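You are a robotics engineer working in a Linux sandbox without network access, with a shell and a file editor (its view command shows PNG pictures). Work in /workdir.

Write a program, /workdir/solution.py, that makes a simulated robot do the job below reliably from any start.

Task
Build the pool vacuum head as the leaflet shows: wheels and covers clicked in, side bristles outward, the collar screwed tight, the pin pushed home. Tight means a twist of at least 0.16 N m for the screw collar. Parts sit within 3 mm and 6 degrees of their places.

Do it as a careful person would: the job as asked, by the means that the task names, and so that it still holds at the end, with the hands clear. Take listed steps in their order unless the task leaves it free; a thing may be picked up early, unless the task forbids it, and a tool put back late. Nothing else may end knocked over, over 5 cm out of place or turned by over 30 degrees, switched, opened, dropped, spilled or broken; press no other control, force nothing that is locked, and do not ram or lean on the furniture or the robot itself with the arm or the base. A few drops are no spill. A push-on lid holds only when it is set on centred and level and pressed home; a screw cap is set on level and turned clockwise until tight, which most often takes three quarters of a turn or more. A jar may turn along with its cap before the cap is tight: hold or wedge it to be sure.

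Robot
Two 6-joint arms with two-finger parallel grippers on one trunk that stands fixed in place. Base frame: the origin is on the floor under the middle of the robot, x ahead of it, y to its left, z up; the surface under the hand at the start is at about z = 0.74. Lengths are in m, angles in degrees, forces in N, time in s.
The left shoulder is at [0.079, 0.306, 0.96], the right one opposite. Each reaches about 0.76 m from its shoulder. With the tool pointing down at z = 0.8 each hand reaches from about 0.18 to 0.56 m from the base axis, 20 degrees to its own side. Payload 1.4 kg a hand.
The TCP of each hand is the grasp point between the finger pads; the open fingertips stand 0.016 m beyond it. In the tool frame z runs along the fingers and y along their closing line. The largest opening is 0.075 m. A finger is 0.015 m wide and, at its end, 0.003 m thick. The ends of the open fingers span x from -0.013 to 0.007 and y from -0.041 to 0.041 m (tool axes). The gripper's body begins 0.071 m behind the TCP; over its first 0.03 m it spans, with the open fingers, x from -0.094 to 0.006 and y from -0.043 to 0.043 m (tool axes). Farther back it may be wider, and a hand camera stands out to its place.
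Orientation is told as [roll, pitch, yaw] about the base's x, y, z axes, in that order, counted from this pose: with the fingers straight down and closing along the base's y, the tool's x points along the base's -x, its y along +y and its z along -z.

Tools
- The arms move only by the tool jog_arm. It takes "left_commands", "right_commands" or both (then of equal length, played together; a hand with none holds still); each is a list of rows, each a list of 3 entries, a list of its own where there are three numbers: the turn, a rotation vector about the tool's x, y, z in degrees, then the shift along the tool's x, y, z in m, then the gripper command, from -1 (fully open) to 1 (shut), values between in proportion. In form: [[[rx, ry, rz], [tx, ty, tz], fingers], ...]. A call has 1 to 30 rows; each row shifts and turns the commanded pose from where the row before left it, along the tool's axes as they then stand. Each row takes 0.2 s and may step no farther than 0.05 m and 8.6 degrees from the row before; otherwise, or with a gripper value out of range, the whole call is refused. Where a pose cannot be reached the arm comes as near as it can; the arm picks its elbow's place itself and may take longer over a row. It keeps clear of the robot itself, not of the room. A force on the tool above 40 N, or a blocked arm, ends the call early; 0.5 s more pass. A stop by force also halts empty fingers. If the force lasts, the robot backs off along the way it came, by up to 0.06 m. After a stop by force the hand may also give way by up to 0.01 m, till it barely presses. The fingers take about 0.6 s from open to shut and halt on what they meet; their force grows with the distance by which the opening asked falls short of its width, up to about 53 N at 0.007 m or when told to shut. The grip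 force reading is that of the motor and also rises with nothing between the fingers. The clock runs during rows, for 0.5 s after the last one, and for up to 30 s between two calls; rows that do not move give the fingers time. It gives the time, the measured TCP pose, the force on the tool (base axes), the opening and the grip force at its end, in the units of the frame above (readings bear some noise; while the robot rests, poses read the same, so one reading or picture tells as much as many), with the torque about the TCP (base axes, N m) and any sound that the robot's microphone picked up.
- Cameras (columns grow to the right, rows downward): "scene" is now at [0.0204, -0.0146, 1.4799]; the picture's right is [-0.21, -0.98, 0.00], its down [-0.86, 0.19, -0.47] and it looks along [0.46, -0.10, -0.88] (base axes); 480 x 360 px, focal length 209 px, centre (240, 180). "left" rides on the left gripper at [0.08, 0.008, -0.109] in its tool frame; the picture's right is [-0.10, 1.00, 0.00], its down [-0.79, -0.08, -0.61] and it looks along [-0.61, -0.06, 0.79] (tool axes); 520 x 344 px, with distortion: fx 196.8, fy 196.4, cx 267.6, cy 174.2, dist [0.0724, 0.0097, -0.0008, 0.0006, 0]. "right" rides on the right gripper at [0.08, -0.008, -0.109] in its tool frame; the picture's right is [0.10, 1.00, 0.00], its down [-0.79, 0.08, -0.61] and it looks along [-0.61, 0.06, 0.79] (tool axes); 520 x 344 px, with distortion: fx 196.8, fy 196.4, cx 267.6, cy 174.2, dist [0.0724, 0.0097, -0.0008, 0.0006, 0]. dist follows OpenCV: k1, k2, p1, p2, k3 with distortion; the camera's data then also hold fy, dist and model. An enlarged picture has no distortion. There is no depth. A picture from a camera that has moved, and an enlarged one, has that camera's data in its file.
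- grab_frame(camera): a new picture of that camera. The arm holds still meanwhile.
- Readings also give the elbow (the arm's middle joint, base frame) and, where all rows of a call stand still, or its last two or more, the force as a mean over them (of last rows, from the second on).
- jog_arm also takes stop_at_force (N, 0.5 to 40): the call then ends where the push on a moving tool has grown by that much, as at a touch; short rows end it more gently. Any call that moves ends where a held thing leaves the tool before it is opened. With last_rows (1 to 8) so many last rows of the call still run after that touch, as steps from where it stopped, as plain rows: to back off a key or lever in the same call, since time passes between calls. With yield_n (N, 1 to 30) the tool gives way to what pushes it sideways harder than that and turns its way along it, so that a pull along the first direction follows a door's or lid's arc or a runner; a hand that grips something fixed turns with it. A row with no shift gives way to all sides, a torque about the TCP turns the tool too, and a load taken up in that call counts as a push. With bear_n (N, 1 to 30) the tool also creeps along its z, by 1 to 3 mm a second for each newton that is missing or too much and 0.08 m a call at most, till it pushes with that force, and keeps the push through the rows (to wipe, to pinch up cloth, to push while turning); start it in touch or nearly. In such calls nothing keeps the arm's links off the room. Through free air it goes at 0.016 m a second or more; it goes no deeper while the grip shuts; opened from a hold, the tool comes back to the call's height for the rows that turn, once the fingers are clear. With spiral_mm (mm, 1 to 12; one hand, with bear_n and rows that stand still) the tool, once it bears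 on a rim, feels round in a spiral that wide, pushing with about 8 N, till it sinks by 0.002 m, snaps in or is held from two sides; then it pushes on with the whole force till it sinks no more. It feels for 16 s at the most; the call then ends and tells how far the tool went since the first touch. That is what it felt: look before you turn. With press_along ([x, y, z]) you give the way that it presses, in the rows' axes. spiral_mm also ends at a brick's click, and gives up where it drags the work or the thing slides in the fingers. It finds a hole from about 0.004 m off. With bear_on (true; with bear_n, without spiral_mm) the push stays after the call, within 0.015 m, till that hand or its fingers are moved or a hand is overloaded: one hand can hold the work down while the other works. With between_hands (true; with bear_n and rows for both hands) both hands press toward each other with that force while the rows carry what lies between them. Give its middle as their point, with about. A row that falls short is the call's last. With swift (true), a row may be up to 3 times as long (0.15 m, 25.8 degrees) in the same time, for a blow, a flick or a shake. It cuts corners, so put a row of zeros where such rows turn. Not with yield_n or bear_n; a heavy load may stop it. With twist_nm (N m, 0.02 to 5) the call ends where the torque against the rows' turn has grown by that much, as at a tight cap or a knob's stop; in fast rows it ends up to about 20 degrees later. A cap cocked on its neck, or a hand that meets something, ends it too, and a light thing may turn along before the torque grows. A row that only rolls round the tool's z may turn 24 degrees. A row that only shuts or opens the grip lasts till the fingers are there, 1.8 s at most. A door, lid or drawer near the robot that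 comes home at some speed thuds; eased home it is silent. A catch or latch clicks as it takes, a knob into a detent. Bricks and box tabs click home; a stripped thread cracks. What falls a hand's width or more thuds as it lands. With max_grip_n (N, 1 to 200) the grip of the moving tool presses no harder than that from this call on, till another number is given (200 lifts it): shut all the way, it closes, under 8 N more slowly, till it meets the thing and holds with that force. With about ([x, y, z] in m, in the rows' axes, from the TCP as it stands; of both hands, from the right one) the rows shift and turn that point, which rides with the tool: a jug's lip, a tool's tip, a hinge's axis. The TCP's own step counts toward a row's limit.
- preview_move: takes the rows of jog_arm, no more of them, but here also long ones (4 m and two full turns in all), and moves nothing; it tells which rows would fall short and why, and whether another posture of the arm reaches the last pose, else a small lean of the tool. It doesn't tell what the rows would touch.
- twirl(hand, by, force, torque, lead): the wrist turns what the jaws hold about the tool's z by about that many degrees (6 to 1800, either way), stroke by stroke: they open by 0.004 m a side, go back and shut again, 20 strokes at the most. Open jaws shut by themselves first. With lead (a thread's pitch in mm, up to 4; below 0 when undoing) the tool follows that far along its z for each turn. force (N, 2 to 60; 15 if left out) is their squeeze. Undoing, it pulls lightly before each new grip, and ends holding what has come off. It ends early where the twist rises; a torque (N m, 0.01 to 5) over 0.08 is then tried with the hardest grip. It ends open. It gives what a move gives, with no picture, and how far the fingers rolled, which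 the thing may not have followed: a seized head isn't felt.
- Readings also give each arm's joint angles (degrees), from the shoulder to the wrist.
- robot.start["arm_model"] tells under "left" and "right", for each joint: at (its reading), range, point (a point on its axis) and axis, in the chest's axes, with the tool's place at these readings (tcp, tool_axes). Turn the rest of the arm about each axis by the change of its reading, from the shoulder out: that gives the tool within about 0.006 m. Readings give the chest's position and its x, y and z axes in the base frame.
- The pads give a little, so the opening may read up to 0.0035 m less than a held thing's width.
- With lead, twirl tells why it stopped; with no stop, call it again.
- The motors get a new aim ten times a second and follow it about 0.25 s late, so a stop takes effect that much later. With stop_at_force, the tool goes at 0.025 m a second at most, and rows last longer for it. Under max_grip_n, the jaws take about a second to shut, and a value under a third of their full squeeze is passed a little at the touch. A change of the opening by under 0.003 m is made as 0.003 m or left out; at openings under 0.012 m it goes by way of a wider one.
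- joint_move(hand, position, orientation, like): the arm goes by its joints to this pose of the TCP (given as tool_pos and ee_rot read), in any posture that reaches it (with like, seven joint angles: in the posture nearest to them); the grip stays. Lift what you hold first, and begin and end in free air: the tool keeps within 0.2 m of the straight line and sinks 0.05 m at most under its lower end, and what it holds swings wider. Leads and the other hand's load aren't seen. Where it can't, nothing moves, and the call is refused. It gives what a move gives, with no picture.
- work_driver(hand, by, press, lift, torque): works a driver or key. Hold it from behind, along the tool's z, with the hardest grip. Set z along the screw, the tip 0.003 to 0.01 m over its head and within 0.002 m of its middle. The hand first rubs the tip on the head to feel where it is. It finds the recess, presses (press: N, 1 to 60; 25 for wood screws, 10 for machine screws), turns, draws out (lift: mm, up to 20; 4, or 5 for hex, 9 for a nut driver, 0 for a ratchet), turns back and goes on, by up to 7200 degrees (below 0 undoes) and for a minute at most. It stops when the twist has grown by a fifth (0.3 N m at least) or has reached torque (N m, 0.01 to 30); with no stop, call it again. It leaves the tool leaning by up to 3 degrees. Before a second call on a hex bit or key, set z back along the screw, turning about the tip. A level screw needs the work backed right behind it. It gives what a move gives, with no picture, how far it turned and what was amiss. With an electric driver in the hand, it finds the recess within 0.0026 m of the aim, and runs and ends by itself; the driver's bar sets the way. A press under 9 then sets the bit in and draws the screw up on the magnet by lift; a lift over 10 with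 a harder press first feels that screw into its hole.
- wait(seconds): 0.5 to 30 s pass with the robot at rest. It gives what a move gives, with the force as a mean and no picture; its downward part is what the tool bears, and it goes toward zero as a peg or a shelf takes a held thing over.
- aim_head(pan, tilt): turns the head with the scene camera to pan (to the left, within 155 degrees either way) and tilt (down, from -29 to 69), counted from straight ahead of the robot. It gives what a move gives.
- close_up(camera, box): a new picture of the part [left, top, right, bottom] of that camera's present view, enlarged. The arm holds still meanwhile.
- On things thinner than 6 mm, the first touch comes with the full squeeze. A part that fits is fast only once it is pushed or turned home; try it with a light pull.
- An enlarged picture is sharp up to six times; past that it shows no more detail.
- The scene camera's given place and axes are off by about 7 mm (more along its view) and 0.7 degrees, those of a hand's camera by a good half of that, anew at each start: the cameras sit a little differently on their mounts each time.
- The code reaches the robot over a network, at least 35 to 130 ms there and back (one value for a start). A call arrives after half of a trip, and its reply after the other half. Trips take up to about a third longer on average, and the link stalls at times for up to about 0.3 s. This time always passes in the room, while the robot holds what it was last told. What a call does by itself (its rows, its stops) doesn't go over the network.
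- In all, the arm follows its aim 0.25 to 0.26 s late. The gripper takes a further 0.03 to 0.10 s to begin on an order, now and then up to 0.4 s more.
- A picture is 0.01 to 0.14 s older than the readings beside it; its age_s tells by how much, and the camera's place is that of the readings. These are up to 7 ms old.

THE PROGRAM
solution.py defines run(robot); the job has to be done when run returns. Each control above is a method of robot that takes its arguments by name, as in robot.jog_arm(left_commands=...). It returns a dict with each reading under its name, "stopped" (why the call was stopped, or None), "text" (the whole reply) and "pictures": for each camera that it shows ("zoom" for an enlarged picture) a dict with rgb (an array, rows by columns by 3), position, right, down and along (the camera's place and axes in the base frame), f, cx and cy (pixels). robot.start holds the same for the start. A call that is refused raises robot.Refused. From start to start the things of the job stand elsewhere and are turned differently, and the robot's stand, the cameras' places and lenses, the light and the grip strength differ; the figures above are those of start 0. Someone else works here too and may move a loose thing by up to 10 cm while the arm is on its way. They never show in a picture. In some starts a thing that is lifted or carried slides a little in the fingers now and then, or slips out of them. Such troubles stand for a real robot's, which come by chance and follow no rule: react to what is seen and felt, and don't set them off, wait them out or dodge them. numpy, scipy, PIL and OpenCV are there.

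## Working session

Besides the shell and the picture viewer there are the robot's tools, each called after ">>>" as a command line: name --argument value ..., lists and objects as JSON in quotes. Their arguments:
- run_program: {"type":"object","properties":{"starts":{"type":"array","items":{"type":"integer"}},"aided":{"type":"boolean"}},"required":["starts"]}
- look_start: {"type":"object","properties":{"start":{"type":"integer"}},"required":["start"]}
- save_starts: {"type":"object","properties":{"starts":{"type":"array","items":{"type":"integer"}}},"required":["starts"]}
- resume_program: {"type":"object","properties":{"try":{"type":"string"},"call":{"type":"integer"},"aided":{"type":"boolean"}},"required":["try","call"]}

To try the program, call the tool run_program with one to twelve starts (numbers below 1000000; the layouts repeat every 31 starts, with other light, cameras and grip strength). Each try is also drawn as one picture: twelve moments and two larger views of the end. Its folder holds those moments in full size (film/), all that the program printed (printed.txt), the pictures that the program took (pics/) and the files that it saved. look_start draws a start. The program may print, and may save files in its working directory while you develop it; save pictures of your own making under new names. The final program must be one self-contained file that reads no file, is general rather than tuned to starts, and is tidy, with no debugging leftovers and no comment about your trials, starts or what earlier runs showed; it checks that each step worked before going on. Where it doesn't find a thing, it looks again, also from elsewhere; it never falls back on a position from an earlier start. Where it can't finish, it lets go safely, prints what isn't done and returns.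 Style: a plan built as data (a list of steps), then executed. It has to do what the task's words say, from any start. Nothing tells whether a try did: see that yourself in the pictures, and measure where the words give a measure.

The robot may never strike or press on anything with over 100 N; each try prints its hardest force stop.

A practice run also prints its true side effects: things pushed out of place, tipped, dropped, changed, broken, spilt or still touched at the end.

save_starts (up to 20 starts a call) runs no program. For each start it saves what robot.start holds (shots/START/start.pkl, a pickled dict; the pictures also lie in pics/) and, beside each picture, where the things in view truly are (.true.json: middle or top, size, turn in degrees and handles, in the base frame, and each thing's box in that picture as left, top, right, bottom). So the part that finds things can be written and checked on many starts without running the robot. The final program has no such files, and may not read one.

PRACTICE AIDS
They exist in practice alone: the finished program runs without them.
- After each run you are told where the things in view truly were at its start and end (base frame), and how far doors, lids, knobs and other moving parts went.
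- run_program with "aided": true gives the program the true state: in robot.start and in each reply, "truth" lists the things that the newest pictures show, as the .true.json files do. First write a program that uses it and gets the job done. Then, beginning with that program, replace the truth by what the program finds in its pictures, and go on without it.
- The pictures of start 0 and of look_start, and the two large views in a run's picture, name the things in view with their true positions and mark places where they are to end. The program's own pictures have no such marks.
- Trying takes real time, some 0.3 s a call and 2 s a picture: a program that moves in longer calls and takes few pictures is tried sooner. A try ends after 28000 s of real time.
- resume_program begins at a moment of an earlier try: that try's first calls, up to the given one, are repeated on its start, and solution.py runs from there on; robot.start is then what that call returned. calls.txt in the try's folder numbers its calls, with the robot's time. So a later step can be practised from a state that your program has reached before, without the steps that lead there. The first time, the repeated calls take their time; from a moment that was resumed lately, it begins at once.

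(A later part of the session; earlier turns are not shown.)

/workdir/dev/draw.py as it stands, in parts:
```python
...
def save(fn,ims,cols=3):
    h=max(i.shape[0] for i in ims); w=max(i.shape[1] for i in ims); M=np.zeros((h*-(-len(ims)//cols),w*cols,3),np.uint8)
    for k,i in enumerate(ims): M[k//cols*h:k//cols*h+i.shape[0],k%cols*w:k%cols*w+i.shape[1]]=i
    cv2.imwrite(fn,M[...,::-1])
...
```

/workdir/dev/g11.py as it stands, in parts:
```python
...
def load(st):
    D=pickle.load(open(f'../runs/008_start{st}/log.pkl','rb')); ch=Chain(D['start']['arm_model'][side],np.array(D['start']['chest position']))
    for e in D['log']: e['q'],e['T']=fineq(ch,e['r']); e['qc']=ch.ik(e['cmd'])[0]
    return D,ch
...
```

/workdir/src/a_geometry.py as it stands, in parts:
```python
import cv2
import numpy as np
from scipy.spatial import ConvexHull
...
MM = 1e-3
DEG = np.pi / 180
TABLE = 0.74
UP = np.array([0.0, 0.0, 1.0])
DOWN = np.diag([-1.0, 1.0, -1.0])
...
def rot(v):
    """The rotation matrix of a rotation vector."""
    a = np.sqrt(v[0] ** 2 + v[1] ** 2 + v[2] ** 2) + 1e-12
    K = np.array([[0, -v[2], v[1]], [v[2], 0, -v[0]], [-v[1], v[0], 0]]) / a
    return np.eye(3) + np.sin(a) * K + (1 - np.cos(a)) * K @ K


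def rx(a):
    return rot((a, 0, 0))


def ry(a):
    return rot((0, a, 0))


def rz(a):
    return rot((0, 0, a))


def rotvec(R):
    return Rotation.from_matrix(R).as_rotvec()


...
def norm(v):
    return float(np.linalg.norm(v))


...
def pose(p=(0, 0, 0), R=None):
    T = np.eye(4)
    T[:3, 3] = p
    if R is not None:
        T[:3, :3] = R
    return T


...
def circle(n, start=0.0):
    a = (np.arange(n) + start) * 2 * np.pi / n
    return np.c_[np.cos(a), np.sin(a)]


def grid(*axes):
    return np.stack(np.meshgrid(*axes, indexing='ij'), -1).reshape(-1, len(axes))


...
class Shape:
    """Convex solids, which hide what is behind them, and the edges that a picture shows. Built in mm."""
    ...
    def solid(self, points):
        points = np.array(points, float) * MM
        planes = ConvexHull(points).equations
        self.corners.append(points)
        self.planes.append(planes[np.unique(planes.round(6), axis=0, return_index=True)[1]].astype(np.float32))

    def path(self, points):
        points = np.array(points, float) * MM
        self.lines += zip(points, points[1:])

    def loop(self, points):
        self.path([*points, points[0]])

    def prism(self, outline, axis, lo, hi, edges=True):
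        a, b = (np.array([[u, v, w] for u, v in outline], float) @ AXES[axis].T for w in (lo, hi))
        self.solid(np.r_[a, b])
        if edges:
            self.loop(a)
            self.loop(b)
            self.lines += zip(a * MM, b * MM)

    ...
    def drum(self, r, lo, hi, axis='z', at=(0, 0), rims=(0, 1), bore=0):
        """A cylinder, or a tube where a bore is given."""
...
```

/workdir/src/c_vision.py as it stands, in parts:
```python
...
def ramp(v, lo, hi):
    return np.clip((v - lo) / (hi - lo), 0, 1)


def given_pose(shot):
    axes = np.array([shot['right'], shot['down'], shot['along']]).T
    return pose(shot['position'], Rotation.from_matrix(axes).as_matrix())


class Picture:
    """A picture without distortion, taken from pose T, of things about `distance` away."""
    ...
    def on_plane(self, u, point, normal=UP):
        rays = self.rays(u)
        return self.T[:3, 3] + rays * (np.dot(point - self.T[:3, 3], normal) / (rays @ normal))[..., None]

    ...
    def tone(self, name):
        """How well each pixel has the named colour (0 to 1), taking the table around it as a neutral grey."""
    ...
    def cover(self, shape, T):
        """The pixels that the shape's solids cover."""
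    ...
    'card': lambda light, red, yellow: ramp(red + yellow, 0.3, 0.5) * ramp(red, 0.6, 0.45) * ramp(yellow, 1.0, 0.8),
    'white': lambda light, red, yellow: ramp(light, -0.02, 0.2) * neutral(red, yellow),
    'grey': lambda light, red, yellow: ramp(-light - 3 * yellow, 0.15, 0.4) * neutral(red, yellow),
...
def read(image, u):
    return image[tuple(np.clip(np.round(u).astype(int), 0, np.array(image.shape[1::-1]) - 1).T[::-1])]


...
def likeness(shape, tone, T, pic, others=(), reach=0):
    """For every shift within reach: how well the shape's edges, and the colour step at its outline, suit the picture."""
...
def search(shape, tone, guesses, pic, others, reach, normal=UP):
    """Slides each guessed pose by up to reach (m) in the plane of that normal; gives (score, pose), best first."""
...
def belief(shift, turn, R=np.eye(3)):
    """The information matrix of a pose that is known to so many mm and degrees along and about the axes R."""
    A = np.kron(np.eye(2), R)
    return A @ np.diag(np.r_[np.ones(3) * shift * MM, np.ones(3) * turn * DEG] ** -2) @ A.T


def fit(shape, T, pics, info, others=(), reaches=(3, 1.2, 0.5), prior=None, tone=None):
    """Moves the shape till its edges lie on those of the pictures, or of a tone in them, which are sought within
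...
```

View /workdir/tmp/b.png

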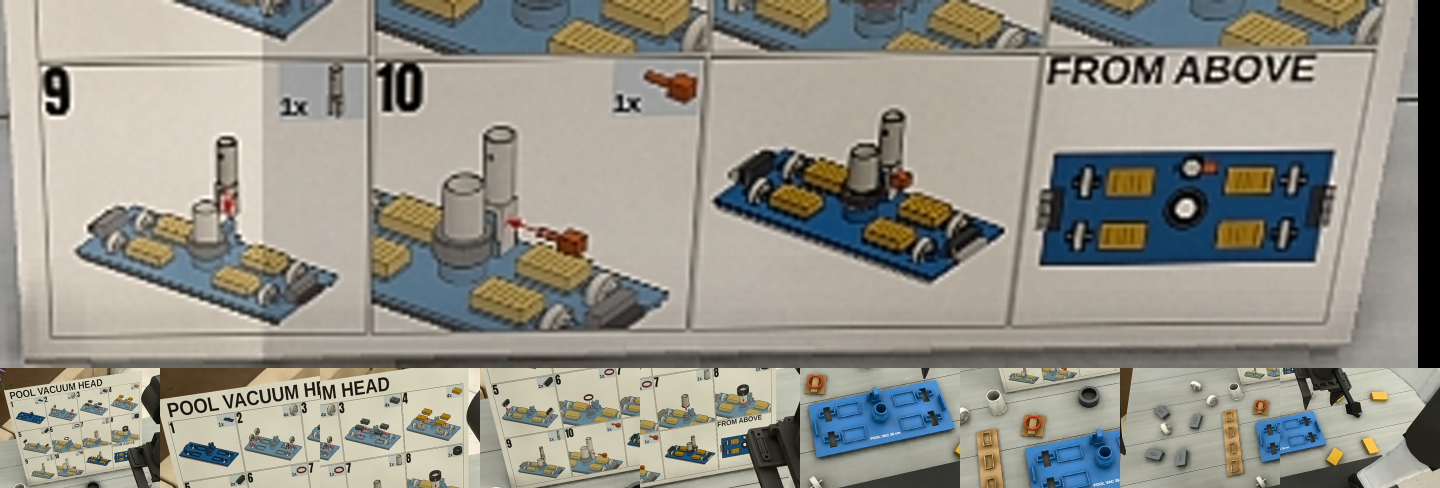

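```bash
cd /workdir && cat > src/b_models.py <<'EOF'


# ---------------------------------------------------------------- the things, in mm

PLATE = 16 * MM
SIGNS = (-1, 1)
CORNERS = [(1, 1), (1, -1), (-1, 1), (-1, -1)]


def oblong(x, y, half_x, half_y, z):
    return [(x + a * half_x, y + b * half_y, z) for a, b in ((-1, -1), (1, -1), (1, 1), (-1, 1))]


def wall(shape, axis, inner, side, span, thick, high, bevel):
    """A wall along an axis, from `inner` outward to that side, with a lead-in on its inner top edge."""
    outer = inner + side * thick
    section = [(inner, 0), (outer, 0), (outer, high), (inner + side * bevel, high), (inner, high - 1.5 * bevel)]
    shape.prism(section if axis == 'x' else [(v, u) for u, v in section], axis, *span)


def plate_shape():
    s = Shape()
    s.loop(oblong(0, 0, 75, 180, 0))
    s.box((-75, 75), (-180, 180), (-5.6, 0), False)
    for a, b in CORNERS:
        s.loop(oblong(36 * a, 134 * b, 21.5, 8.5, 0))
    return s


def deck_shape():
    s = plate_shape()
    s.loop(oblong(0, 0, 75, 180, -5.6))
    for a, b in CORNERS:
        x, slot, frame = 36 * a, 134 * b, 77 * b
        for c in SIGNS:
            wall(s, 'x', slot + 17.2 * c, c, (x - 8.05, x + 8.05), 4.25, 10.6, 1.6)
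            for d in SIGNS:
                wall(s, 'y', x + 3.8 * d, d, (slot + 8.9 * c, slot + 17.4 * c), 4.25, 10.6, 1.6)
            wall(s, 'x', frame + 27.4 * c, c, (x - 18.7, x + 18.7), 3.3, 5, 1.3)
            wall(s, 'y', x + 15.4 * c, c, (frame - 27.4, frame + 27.4), 3.3, 5, 1.3)
    for c in SIGNS:
        s.box((-22, 22), (169 * c - 1.95, 169 * c + 1.95), (0, 17.2))
        s.box((54 + 11.67 * c, 54 + 14.17 * c), (-12.3, 12.3), (0, 15.6))
        s.rim(4.4, 5.9 * c, 'y', (34.2, 54))
    s.box((43.2, 64.8), (-5.9, 5.9), (0, 43.85))
    s.box((48.4, 59.6), (18.7, 22.25), (0, 39.65))
    s.drum(21.85, 0, 16, rims=(0,))
    s.drum(22.1, 16, 29.7, rims=(1,))
    s.drum(21.85, 29.7, 32.6, rims=(1,))
    s.drum(16.45, 32.6, 45.5)
    s.prism(circle(16) * 15.3, 'z', 45.5, 47.1, False)
    s.rim(15.3, 47.1)
    s.rim(13.3, 47.1)
    return s


def wheel_shape():
    s = Shape()
    s.drum(20, -5.85, 5.85, 'y')
    s.prism(circle(16) * 18.8, 'y', -7.06, 7.06, False)
    s.drum(3.5, -17.4, 17.4, 'y')
    for c in SIGNS:
        s.rim(15.9, 7.06 * c, 'y')
        s.rim(18.8, 7.06 * c, 'y')
    return s


def block_shape(x, y, z):
    s = Shape()
    s.box((-x, x), (-y, y), (-z, z))
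    return s


def brush_shape():
    s = block_shape(28.5, 8.33, 11.84)
    s.box((-25.55, 25.55), (8.33, 21.2), (-8.5, 1.5))
    return s


def ring_shape():
    s = Shape()
    s.drum(21.5, -1.8, 1.8, bore=16.93)
    for c in SIGNS:
        s.rim(16.93, 1.8 * c)
    return s


def swivel_shape():
    s = Shape()
    s.drum(21.3, -29, -27)
    s.drum(19.2, -27, 27, rims=(0,))
    s.prism(circle(16) * 18.3, 'z', 27, 29, False)
    s.rim(18.3, 29)
    s.rim(15.9, 29)
    return s


def collar_shape():
    s = Shape()
    s.drum(27.5, -11.9, 11.9)
    s.rim(19.9, 11.9)
    return s


def fork_shape():
    s = Shape()
    s.drum(14, -8.5, 62)
    s.rim(11.3, 62)
    s.box((-10.8, 10.8), (-12.3, 12.3), (-16.7, -8.5))
    for c in SIGNS:
        s.box((-10.8, 10.8), (6.5 * c, 12.3 * c), (-62, -16.7))
        s.rim(4.35, 12.3 * c, 'y', (-27.7, 0))
    return s


def pin_shape():
    s = block_shape(7.6, 9.5, 7.6)
    s.drum(3.9, 9.5, 38, 'y', rims=(0,))
    s.rim(2.4, 39.5, 'y')
    return s


def stand_shape():
    s = Shape()
    s.box((-27, 27), (-27, 27), (0, 3))
    s.box((-30, 30), (-9, 9), (3, 14))
    return s


def tray_shape():
    s = Shape()
    s.box((-135, 135), (-26, 26), (0, 3))
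    for x in (-100, -33, 33, 100):
        s.box((x - 19, x + 19), (-11, 11), (3, 9))
    return s


def finger_shape(opening):
    """The fingers in the tool frame: their solids, and their outline as the hand's camera sees it."""
    s = Shape()
    knuckle = [(8.2, 0, -12.3), (8.2, 7.4, -12.3), (-29, 0, -12.3), (-29, 4, -12.3)]
    for c in SIGNS:
        def placed(points):
            return [(x, c * (opening / MM / 2 + thick), z) for x, thick, z in points]
        s.solid(placed([(7, 0, 16), (7.8, 2.6, 15.7), (-3.5, 0, 16), (-3.5, 2.6, 15.7), *knuckle]))
        s.solid(placed([(8.5, 22, -47.6), (8.5, 1, -66), (8.5, 22, -66), (-60, 2, -47), (-60, 12, -66), *knuckle]))
        s.path(placed([(-45.4, 2.1, -30), (-16.1, 0.1, 1.7), (-3.45, 0.1, 15.9), (7, 0.1, 16), (7.8, 2.58, 15.7),
                       (8.2, 7.42, -12.3), (8.5, 22, -47.6)]))
    return s


def hand_shape(opening):
    s = finger_shape(opening)
    s.box((-94, 8), (-47, 47), (-135, -66), False)
    return s


DECK, DECK_PLATE = deck_shape(), plate_shape()
EOF
cat > dev/lib2.py <<'EOF'
import os,pickle,glob,sys,time
_d=os.path.dirname(os.path.abspath(__file__))
for _f in sorted(glob.glob(os.path.join(_d,'../src/*.py'))): exec(compile(open(_f).read(),_f,'exec'))
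exec(open(os.path.join(_d,'draw.py')).read())
np.set_printoptions(precision=2,suppress=True,linewidth=200)
def mosaic0(D):
    t=D['tiles']; w=D['wide']; out=[]
    for k,z in enumerate(t):
        x,y=k%4*120,100+k//4*90; a=w['rgb'][y:y+90,x:x+120].astype(np.float32); b=cv2.resize(z['rgb'],(120,90),interpolation=cv2.INTER_AREA).astype(np.float32)
        out.append(np.clip(z['rgb']*np.median((a+5)/(b+5),(0,1)),0,255).astype(np.uint8))
    return dict(t[0],rgb=np.vstack([np.hstack(out[:4]),np.hstack(out[4:])]))
EOF
cd dev; cat > h6.py <<'EOF'
from lib2 import *
rows=[]
for st in (31,38,45,41):
    D=pickle.load(open(f'../runs/009_start{st}/scene.pkl','rb')); m=mosaic0(D); pic=Picture(m,given_pose(m),.85)
    A=np.dstack([pic.tone(k) for k in('white','grey','dark')]); B=np.dstack([pic.tone('red')+pic.tone('orange'),pic.tone('yellow')+.5*pic.tone('orange')+.4*pic.tone('card'),pic.tone('blue')+.4*pic.tone('card')])
    rows+=[cv2.resize((np.clip(X,0,1)*255).astype(np.uint8)[40:600,260:1760],None,fx=.5,fy=.5,interpolation=cv2.INTER_AREA) for X in(A,B)]
save('../tmp/a.png',rows,2)
EOF
python h6.py
```

```text
(no output)
```

View /workdir/tmp/a.png

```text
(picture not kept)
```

```bash
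cd /workdir && python - <<'EOF'
s=open('src/b_models.py').read()
s=s.replace("DECK, DECK_PLATE = deck_shape(), plate_shape()\n",'''def spins(axis, degrees):
    return [rot(np.eye(3)['xyz'.index(axis)] * a * DEG) for a in degrees]


def seat(x, y, z, yaw=0):
    return pose(np.array([x, y, z]) * MM, rz(yaw * DEG))


@dataclass
class Pinch:
    """A way to hold a part: the fingertips' place and the tool's axes in the part's frame."""
    tool: np.ndarray
    width: float
    cost: float
    fits: bool


def pinches(at, width, headings, leans=range(-30, 51, 10), cost=0.0, fits=True, frame=np.eye(3)):
    """Holds from above at that point, closing along the y of each heading; `fits` if they serve at the seat."""
    return [Pinch(pose(np.array(at) * MM, frame @ rz(h * DEG) @ ry(-a * DEG) @ DOWN) @ pose(-FINGERTIPS),
                  width * MM, cost, fits) for h in headings for a in leans]


@dataclass
class Kind:
    name: str
    shape: Shape
    tone: str
    period: int                                         # yaw after which it looks the same; 0 if round
    pinches: list = ()
    seats: list = ()                                    # its places in the deck's frame
    gates: tuple = ()                                   # mm before the seat at which it must be lined up
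    push: float = 0                                     # N that take it home
    squeeze: float = 50
    same: list = (np.eye(3),)                           # turns that leave it as it is
    either: list = None                                 # those of them that the hand may have at the seat
    rests: list = (np.eye(3),)                          # the ways it can lie
    inward: tuple = (0, 0, -1)
    floor: float = 0.0

    def lying(self, R, x, y):
        return pose((x, y, TABLE + self.floor - (np.vstack(self.shape.corners) @ R[2]).min()), R)

    def guesses(self, x, y, step=15):
        return [self.lying(rz(a * DEG) @ R, x, y) for i, R in enumerate(self.rests)
                for a in range(0, 360 if i else max(1, self.period), step)]


FINGERTIPS = np.array([1.5, 0, 11]) * MM
ROUND, HALF = spins('z', range(0, 360, 15)), spins('z', (0, 180))

DECK = Kind('deck', deck_shape(), 'blue', 360, floor=PLATE - 5.6 * MM)
DECK_PLATE = plate_shape()
TRAY = Kind('tray', tray_shape(), 'card', 180)
STAND = Kind('stand', stand_shape(), 'card', 180)
WHEEL = Kind('wheel', wheel_shape(), 'white', 180,
             pinches((0, 0, 15), 14.1, [0]) + pinches((0, 0, 0), 40, [90], range(-90, 91, 10), 1, False),
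             [seat(36 * a, 134 * b, 4.3) for a, b in CORNERS], gates=(26.5, 10), push=25,
             same=[S @ H for S in spins('y', range(0, 360, 15)) for H in HALF], either=HALF,
             rests=[np.eye(3), rx(56 * DEG)])
WEIGHT = Kind('weight', block_shape(14.8, 26.8, 8.45), 'grey', 180,
              pinches((0, 0, 5.5), 29.6, [90]) + pinches((0, 0, 5.5), 53.6, [0], cost=1),
              [seat(36 * a, 77 * b, 8.45) for a, b in CORNERS], gates=(5,), push=6, same=HALF)
COVER = Kind('cover', block_shape(18.4, 30.5, 7.5), 'yellow', 180,
             pinches((0, 0, 3.5), 36.8, [90]) + pinches((0, 0, 3.5), 61, [0], cost=1.5),
             [seat(36 * a, 77 * b, 12.5) for a, b in CORNERS], gates=(12,), push=25, squeeze=30, same=HALF)
BRUSH = Kind('brush', brush_shape(), 'dark', 360,
             pinches((0, 0, 4), 57, [90, 270]) + pinches((0, 0, 9.5), 16.7, [0, 180], cost=0.7),
             [seat(0, 169, 11.84), seat(0, -169, 11.84, 180)], gates=(17.2,), push=25)
RING = Kind('ring', ring_shape(), 'red', 0, pinches((0, 0, 2.5), 43, [0], range(-10, 21, 10)),
            [seat(0, 0, 34.4)], gates=(14.5,), squeeze=10, same=ROUND, floor=14 * MM)
SWIVEL = Kind('swivel', swivel_shape(), 'white', 0, pinches((0, 0, 12), 38.4, [0]),
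              [seat(0, 0, 65.2)], gates=(11,), push=6, squeeze=30, same=ROUND)
COLLAR = Kind('collar', collar_shape(), 'dark', 0, pinches((0, 0, 2), 55, [0], [0]),
              [seat(0, 0, 29.3)], gates=(77, 56, 12), push=6, squeeze=30, same=ROUND)
FORK = Kind('fork', fork_shape(), 'white', 180, pinches((0, 0, 30), 28, range(0, 360, 15)),
            [seat(54, 0, 62)], gates=(44,), push=8)
PIN = Kind('pin', pin_shape(), 'orange', 360, pinches((0, -2, 2), 15.2, [90, 270], range(-50, 51, 10)),
           [seat(54, -21.8, 34.2)], gates=(30,), push=20, inward=(0, 1, 0))
PARTS = [WHEEL, WEIGHT, COVER, BRUSH, RING, SWIVEL, COLLAR, FORK, PIN]
''')
open('src/b_models.py','w').write(s)
s=open('src/a_geometry.py').read()
s=s.replace("import cv2\n","from dataclasses import dataclass\n\nimport cv2\n",1)
open('src/a_geometry.py','w').write(s)
s=open('src/c_vision.py').read()
s=s.replace("ramp(light, -0.02, 0.2) * neutral","ramp(light, 0.03, 0.25) * neutral")
s+='''

def blobs(pic, kind, free, count):
    """The pixels at which the free part of the picture most has the kind's tone."""
    size = 0.008 * pic.f / pic.distance
    tone = pic.tone(kind.tone) + (pic.tone('dark') if kind.tone == 'white' else 0)
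    tone = cv2.GaussianBlur(cv2.medianBlur(tone, 5) * free, (0, 0), size * (6 if kind is DECK else 1))
    rows, columns = np.nonzero((tone > 0.12) & (tone == cv2.dilate(tone, np.ones((int(size * 2) * 2 + 1,) * 2))))
    return np.c_[columns, rows][np.argsort(-tone[rows, columns])[:count]].astype(float)


def match(kind, guesses, pic, others, reach, tries=2):
    """The best pose of a thing that lies within reach of one of the guesses, and its score."""
    found = []
    for _, T in search(kind.shape, kind.tone, guesses, pic, others, reach)[:tries]:
        T = fit(kind.shape, T, [pic], belief((6, 6, 2), (1.5, 1.5, 10)), others, (5, 3, 2))[0]
        found.append((float(likeness(kind.shape, kind.tone, T, pic, others).sum()), T))
    return max(found, key=lambda f: f[0])
'''
open('src/c_vision.py','w').write(s)
EOF
cd dev; cat > h7.py <<'EOF'
from lib2 import *
names={'weight cover':'cover','fork pin':'pin','vacuum wheel':'wheel','ballast weight':'weight','slip ring':'ring','hose swivel':'swivel','side brush':'brush','pole fork':'fork','vacuum head deck':'deck'}
def run(st):
    D=pickle.load(open(f'../runs/009_start{st}/scene.pkl','rb')); m=mosaic0(D); pic=Picture(m,given_pose(m),.85); t0=time.time()
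    u=grid(np.arange(pic.size[0],dtype=float),np.arange(pic.size[1],dtype=float)); P=pic.on_plane(u,UP*.76).reshape(*pic.size,3).transpose(1,0,2)
    free=((P[...,0]>.1)&(P[...,0]<.8)&(abs(P[...,1])<.45)).astype(np.float32)
    R=[]
    for b in blobs(pic,DECK,free,1):
        p=pic.on_plane(b,UP*.76); R.append(search(DECK_PLATE,'blue',[DECK.lying(rz(a*DEG),*p[:2]) for a in range(-12,13,2)],pic,(),.14)[0])
    T=fit(DECK_PLATE,R[0][1],[pic],belief((10,10,8),(1,1,5)),(),(10,6,3),tone='blue')[0]; T,q,_=fit(DECK.shape,T,[pic],belief((10,10,8),(1,1,5)),(),(3,2))
    d=T[:3,3]; tr=D['truth']; print(st,'deck',(d-[t for t in tr if 'deck' in t['name']][0]['centre'])*1e3+[0,0,15],rotvec(T[:3,:3])/DEG,'%.2f'%q)
    free=((P[...,0]>d[0]-.2)&(P[...,0]<d[0]+.38)&(abs(P[...,1]-d[1])<.65)&~((P[...,0]>d[0]+.26)&(abs(P[...,1]-d[1])<.24)))&(cv2.dilate(pic.cover(DECK.shape,T),np.ones((9,9)))==0)
    free=free.astype(np.float32); out=[]
    for k in [TRAY,STAND]+PARTS:
        C=[]
        for b in blobs(pic,k,free,{'white':16,'grey':14,'dark':14}.get(k.tone,6)):
            z=k.lying(np.eye(3),0,0)[2,3]; G=[]
            for h in ((-.04,0,.05) if k is FORK else (-.02,.025) if k is SWIVEL else (0,)): G+=k.guesses(*pic.on_plane(b,UP*(z+h))[:2],5 if k is TRAY else 30 if k is FORK else 15)
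            sc,Tk=match(k,G,pic,(),.13 if k is TRAY else .025)
            if all(norm(Tk[:3,3]-c[1][:3,3])>.02 or sc>c[0] for c in C): C=[c for c in C if norm(Tk[:3,3]-c[1][:3,3])>.02]+[(sc,Tk)]
        C.sort(key=lambda c:-c[0]); s=''
        for sc,Tk in C[:max(1,len(k.seats))+2]:
            near=min(tr,key=lambda t:norm(Tk[:2,3]-t['centre'][:2])); dd=norm(Tk[:2,3]-near['centre'][:2])
            s+=' %.2f%s'%(sc,'?' if dd>.035 else '' if names[near['name']]==k.name else names[near['name']][:3])
        out.append(k.name[:3]+':'+s)
    print('   ',' |'.join(out),'%.0fs'%(time.time()-t0))
for st in sys.argv[1:]: run(int(st))
EOF
(OMP_NUM_THREADS=1 python h7.py 31 33 34 35 37 38 > ../tmp/o1.txt 2>&1 &  OMP_NUM_THREADS=1 python h7.py 40 41 43 45 47 49 > ../tmp/o2.txt 2>&1; wait); cat ../tmp/o1.txt ../tmp/o2.txt
```

```text
31 deck [3.33 2.88 5.53] [-0.07 -0.09  0.65] 0.54
    tra: 1.34? 1.06? |sta: 1.08rin 1.07? 0.85? |whe: 0.24? 0.18? |wei: 0.31? |cov: 1.85? 1.85 1.83 1.74 |bru: 0.30? |rin: 1.79 |swi: 0.17? |col: 0.10? 0.09? |for: 0.17? 0.16? |pin: 0.60? 10s
33 deck [-3.04  0.24  9.22] [-0.11  0.12  0.5 ] 0.48
    tra: 1.15? 0.83? 0.31? |sta: 1.14rin 0.69? 0.69? |whe: 0.37? 0.22? |wei: 0.31? |cov: 1.87 1.85? 1.80? 1.80 0.68? 0.60? |bru: 0.47? 0.26? |rin: 1.75 |swi: 0.25? 0.13? |col: 0.24? 0.12? |for: 0.22? 0.19? |pin: 1.50 8s
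34 deck [-7.17 17.43 11.88] [ 0.62 -0.42  0.09] 0.44
    tra: 1.12? 0.25? |sta: 1.04? 0.93rin 0.88? |whe: 0.38? |wei: 0.41? |cov: 1.80 1.79 1.78? 1.75? 0.68? 0.57? |bru: 0.43? 0.32? |rin: 1.64 |swi: 0.15? |col: 0.20? |for: 0.19? |pin: 1.60 0.44rin 8s
35 deck [ -9.95  -9.31 -19.37] [-0.08 -0.86  0.56] 0.40
    tra: 1.14? 0.83? 0.56? |sta: 0.97? 0.93? 0.69? |whe: 0.20? |wei: 0.58? 0.52? |cov: 1.77 1.68 1.62? 1.53? 0.68? 0.63? |bru: 0.36? |rin: 1.31 |swi: 0.17? |col: 0.22? |for: 0.14? 0.12? |pin: 1.54 0.42rin 11s
37 deck [ 3.82 -1.64 -1.84] [ 0.01 -2.04  0.05] 0.41
    tra: 1.12? 0.63? 0.61? |sta: 1.06? 0.97rin 0.91? |whe: 0.14? 0.11? |wei: 0.11? 0.01? |cov: 1.82 1.81? 1.79 1.76 0.60? 0.47rin |bru: 0.44? |rin: 1.79 |swi: 0.17? |col: 0.21? |for: 0.20? |pin: 1.58 0.45rin 10s
38 deck [ 3.13 -4.73 10.06] [ 0.46 -2.12 -0.65] 0.42
    tra: 1.40? 1.05? 0.33? |sta: 1.15? 0.99? 0.91rin |whe: 0.16? |wei: 0.53? |cov: 1.88 1.84 1.83? 1.82 0.43? 0.34? |bru: 0.54? |rin: 1.82 |swi: 0.14? |col: 0.20? |for: 0.21? |pin: 1.68 10s
40 deck [-13.09   0.49  -9.2 ] [ 0.4   0.94 -0.81] 0.51
    tra: 1.22? 0.90? 0.61? |sta: 1.20rin 1.10? 0.89? |whe: 0.17? |wei: 0.41? |cov: 1.63 1.58? 1.57 1.47? 0.36? 0.33? |bru: 0.32? 0.23? |rin: 1.77 |swi: 0.11? 0.11? |col: 0.23? 0.09? |for: 0.21? |pin: 1.57 0.38rin 12s
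41 deck [ 3.89 -1.08 11.47] [-0.11 -0.82  0.23] 0.44
    tra: 1.45? 1.06? |sta: 0.99? 0.94rin 0.94? |whe: 0.03? 0.02? |wei: 0.51? 0.08? |cov: 1.82 1.82 1.81? 1.80 0.58rin 0.51? |bru: 0.03? 0.03? |rin: 1.72 |swi: 0.08? |col: 0.01? 0.01? |for: 0.05? 0.04? |pin: 1.57 0.42rin 9s
43 deck [ -2.11   8.79 -11.67] [ 0.22 -0.97  0.21] 0.42
    tra: 1.16? 0.95? 0.35? |sta: 0.84? 0.66? 0.65? |whe: 0.08? 0.03? |wei: 0.81 0.76 0.69 0.64bru 0.61bru 0.59? |cov: 1.76? 1.75 1.74? 1.72 0.63? 0.49? |bru: 0.24? 0.24? |rin: 1.51 |swi: 0.14? |col: 0.20? 0.14? |for: 0.19? |pin: 1.48 0.43rin 9s
45 deck [ 1.51  4.26 -6.23] [ 0.72 -0.63  0.29] 0.47
    tra: 1.24? 0.35? 0.19? |sta: 1.05rin 1.02? 0.89? |whe: 0.21? |wei: 0.25? |cov: 1.79? 1.78 1.71 1.47? 0.51? 0.38? |bru: 0.22? |rin: 1.74 |swi: 0.13? |col: 0.09? |for: 0.20? |pin: 1.48 8s
47 deck [-3.92  2.34  1.41] [-0.11 -0.26  0.4 ] 0.49
    tra: 1.05? 0.56? 0.35? |sta: 0.95? 0.92rin 0.78? |whe: 0.01? 0.01? |wei: 0.01? |cov: 1.84? 1.76 1.72? 1.64 0.52rin 0.43? |bru: 0.01? |rin: 1.42 |swi: 0.06? 0.00? |col: 0.01? |for: 0.21? |pin: 1.57 0.56rin 8s
49 deck [-0.71 -1.47 -6.67] [-0.19  0.39 -0.48] 0.55
    tra: 1.07? 0.62? |sta: 1.06? 0.92? 0.78? |whe: 0.23? |wei: 0.45? |cov: 1.83 1.77 1.75? 1.69? 0.49rin 0.36? |bru: 0.36? 0.33? 0.23? |rin: 1.67 |swi: 0.16? |col: 0.21? 0.20? 0.11? |for: 0.20? 0.16? |pin: 1.58 9s
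```

```bash
cd /workdir && python - <<'EOF'
s=open('src/c_vision.py').read()
a=s.index("def blobs("); b=s.index("def match(")
s=s[:a]+'''def blobs(pic, kind, free, count):
    """The pixels in the free part of the picture at which patches of the kind's tone stand out most."""
    size = (0.05 if kind is DECK else 0.008) * pic.f / pic.distance
    tone = pic.tone(kind.tone) + (0.7 * pic.tone('dark') if kind.tone == 'white' else 0)
    tone = cv2.medianBlur(tone, 5)
    if kind is not DECK:
        tone = cv2.morphologyEx(tone, cv2.MORPH_TOPHAT, np.ones((int(9 * size),) * 2))
    tone = cv2.GaussianBlur(tone * free, (0, 0), size)
    rows, columns = np.nonzero((tone > 0.1) & (tone == cv2.dilate(tone, np.ones((int(size * 2) * 2 + 1,) * 2))))
    peaks = []
    for u in np.c_[columns, rows][np.argsort(-tone[rows, columns])].astype(float):
        if len(peaks) < count and all(norm(u - other) > 2.5 * size for other in peaks):
            peaks.append(u)
    return peaks


'''+s[b:]
open('src/c_vision.py','w').write(s)
EOF
cd dev; (OMP_NUM_THREADS=1 python h7.py 31 33 34 35 37 38 > ../tmp/o1.txt 2>&1 &  OMP_NUM_THREADS=1 python h7.py 40 41 43 45 47 49 > ../tmp/o2.txt 2>&1; wait); cat ../tmp/o1.txt ../tmp/o2.txt | grep -v deck | sed -e 's/tra:.*|whe/whe/' -e 's/|cov:[^|]*//' -e 's/|rin:[^|]*//' -e 's/|pin:[^s]*//'
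```

```text
    whe: 1.10 0.97? 0.79? 0.78 0.75 0.64? |wei: 1.21 1.04 1.00 0.90 0.86bru 0.82bru |bru: 1.50 1.39 0.76? 0.71wei |swi: 0.76 0.47whe 0.40? |col: 1.57? 0.54wei 0.47wei |for: 0.66 0.42whe 0.29? s
    whe: 1.02 0.95 0.92? 0.86 0.79? 0.74? |wei: 1.05? 0.84 0.77bru 0.67? 0.65bru 0.63 |bru: 1.25 0.96 0.69? 0.68wei |swi: 0.65 0.63? 0.52wei |col: 1.20? 0.66wei 0.57wei |for: 0.90 0.34? 0.29? s
    whe: 0.98 0.84 0.79 0.71? 0.70bru 0.68bru |wei: 0.91whe 0.88 0.88? 0.83 0.77bru 0.73? |bru: 0.99 0.82wei 0.80wei 0.71? |swi: 0.80 0.51? 0.45? |col: 1.23? 0.60bru 0.54wei |for: 0.98 0.53? 0.34? s
    whe: 0.99? 0.94 0.84 0.83 0.78swi 0.63? |wei: 0.99 0.85? 0.84 0.67 0.66bru 0.56 |bru: 1.23 1.01 0.79? 0.69? |swi: 0.88 0.44? 0.41? |col: 1.10? 0.57wei 0.57wei |for: 0.49? 0.49? 0.41? s
    whe: 1.31 1.01 0.91? 0.88swi 0.79 0.71? |wei: 0.95bru 0.71bru 0.67 0.65 0.64 0.59for |bru: 1.30 1.15 0.75wei 0.67wei |swi: 0.93 0.57? 0.39? |col: 1.32? 0.56wei 0.43wei |for: 0.96 0.58whe 0.30? s
    whe: 1.11 0.90? 0.86? 0.85 0.81 0.74bru |wei: 1.33 1.21 1.19 1.11 0.68bru 0.64? |bru: 1.10 1.01 0.94wei 0.87wei |swi: 0.56? 0.49whe 0.42? |col: 1.49? 0.55wei 0.55wei |for: 0.69 0.24whe 0.23? s
    whe: 0.96 0.95 0.87 0.82swi 0.82 0.76? |wei: 1.16 1.09 0.97 0.92 0.75bru 0.65? |bru: 1.22 0.93 0.81wei 0.77wei |swi: 0.95 0.40? 0.38? |col: 1.35? 0.69wei 0.52bru |for: 0.95 0.49swi 0.29bru s
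    whe: 1.28? 1.22? 1.08 0.99 0.90 0.81? |wei: 0.92 0.90? 0.80 0.78? 0.75? 0.60swi |bru: 1.19 0.97? 0.97 0.83wei |swi: 0.69 0.61? 0.45? |col: 1.34? 0.55bru 0.51wei |for: 0.68 0.52whe 0.48swi s
    whe: 1.37 1.03 1.03? 0.97swi 0.95 0.90? |wei: 0.85? 0.81 0.76 0.69 0.64bru 0.61bru |bru: 1.21 0.93 0.73? 0.73wei |swi: 0.93 0.67whe 0.59? |col: 1.26? 0.57wei 0.57bru |for: 0.84 0.40whe 0.37swi s
    whe: 1.03 1.01 0.80? 0.70swi 0.66? 0.57 |wei: 0.91bru 0.88 0.71 0.71 0.71 0.66? |bru: 1.15 0.99 0.89wei 0.87? |swi: 0.64 0.44whe 0.38? |col: 1.12? 0.57wei 0.55bru |for: 0.67 0.35? 0.30whe s
    whe: 1.04swi 0.99? 0.86 0.75 0.71? 0.67 |wei: 0.85 0.80 0.76? 0.73swi 0.70bru 0.66bru |bru: 1.35 1.04 0.87wei 0.76wei |swi: 0.70 0.51? 0.49? |col: 1.26? 0.55bru 0.53wei |for: 0.78 0.35? 0.24? s
    whe: 1.07 0.94 0.94 0.94? 0.70? 0.63? |wei: 1.13 0.78 0.62 0.61bru 0.60? 0.60? |bru: 1.20 1.14 0.76? 0.70? |swi: 0.72 0.57? 0.49whe |col: 1.37? 0.53wei 0.50bru |for: 1.07 0.42whe 0.36swi s
```

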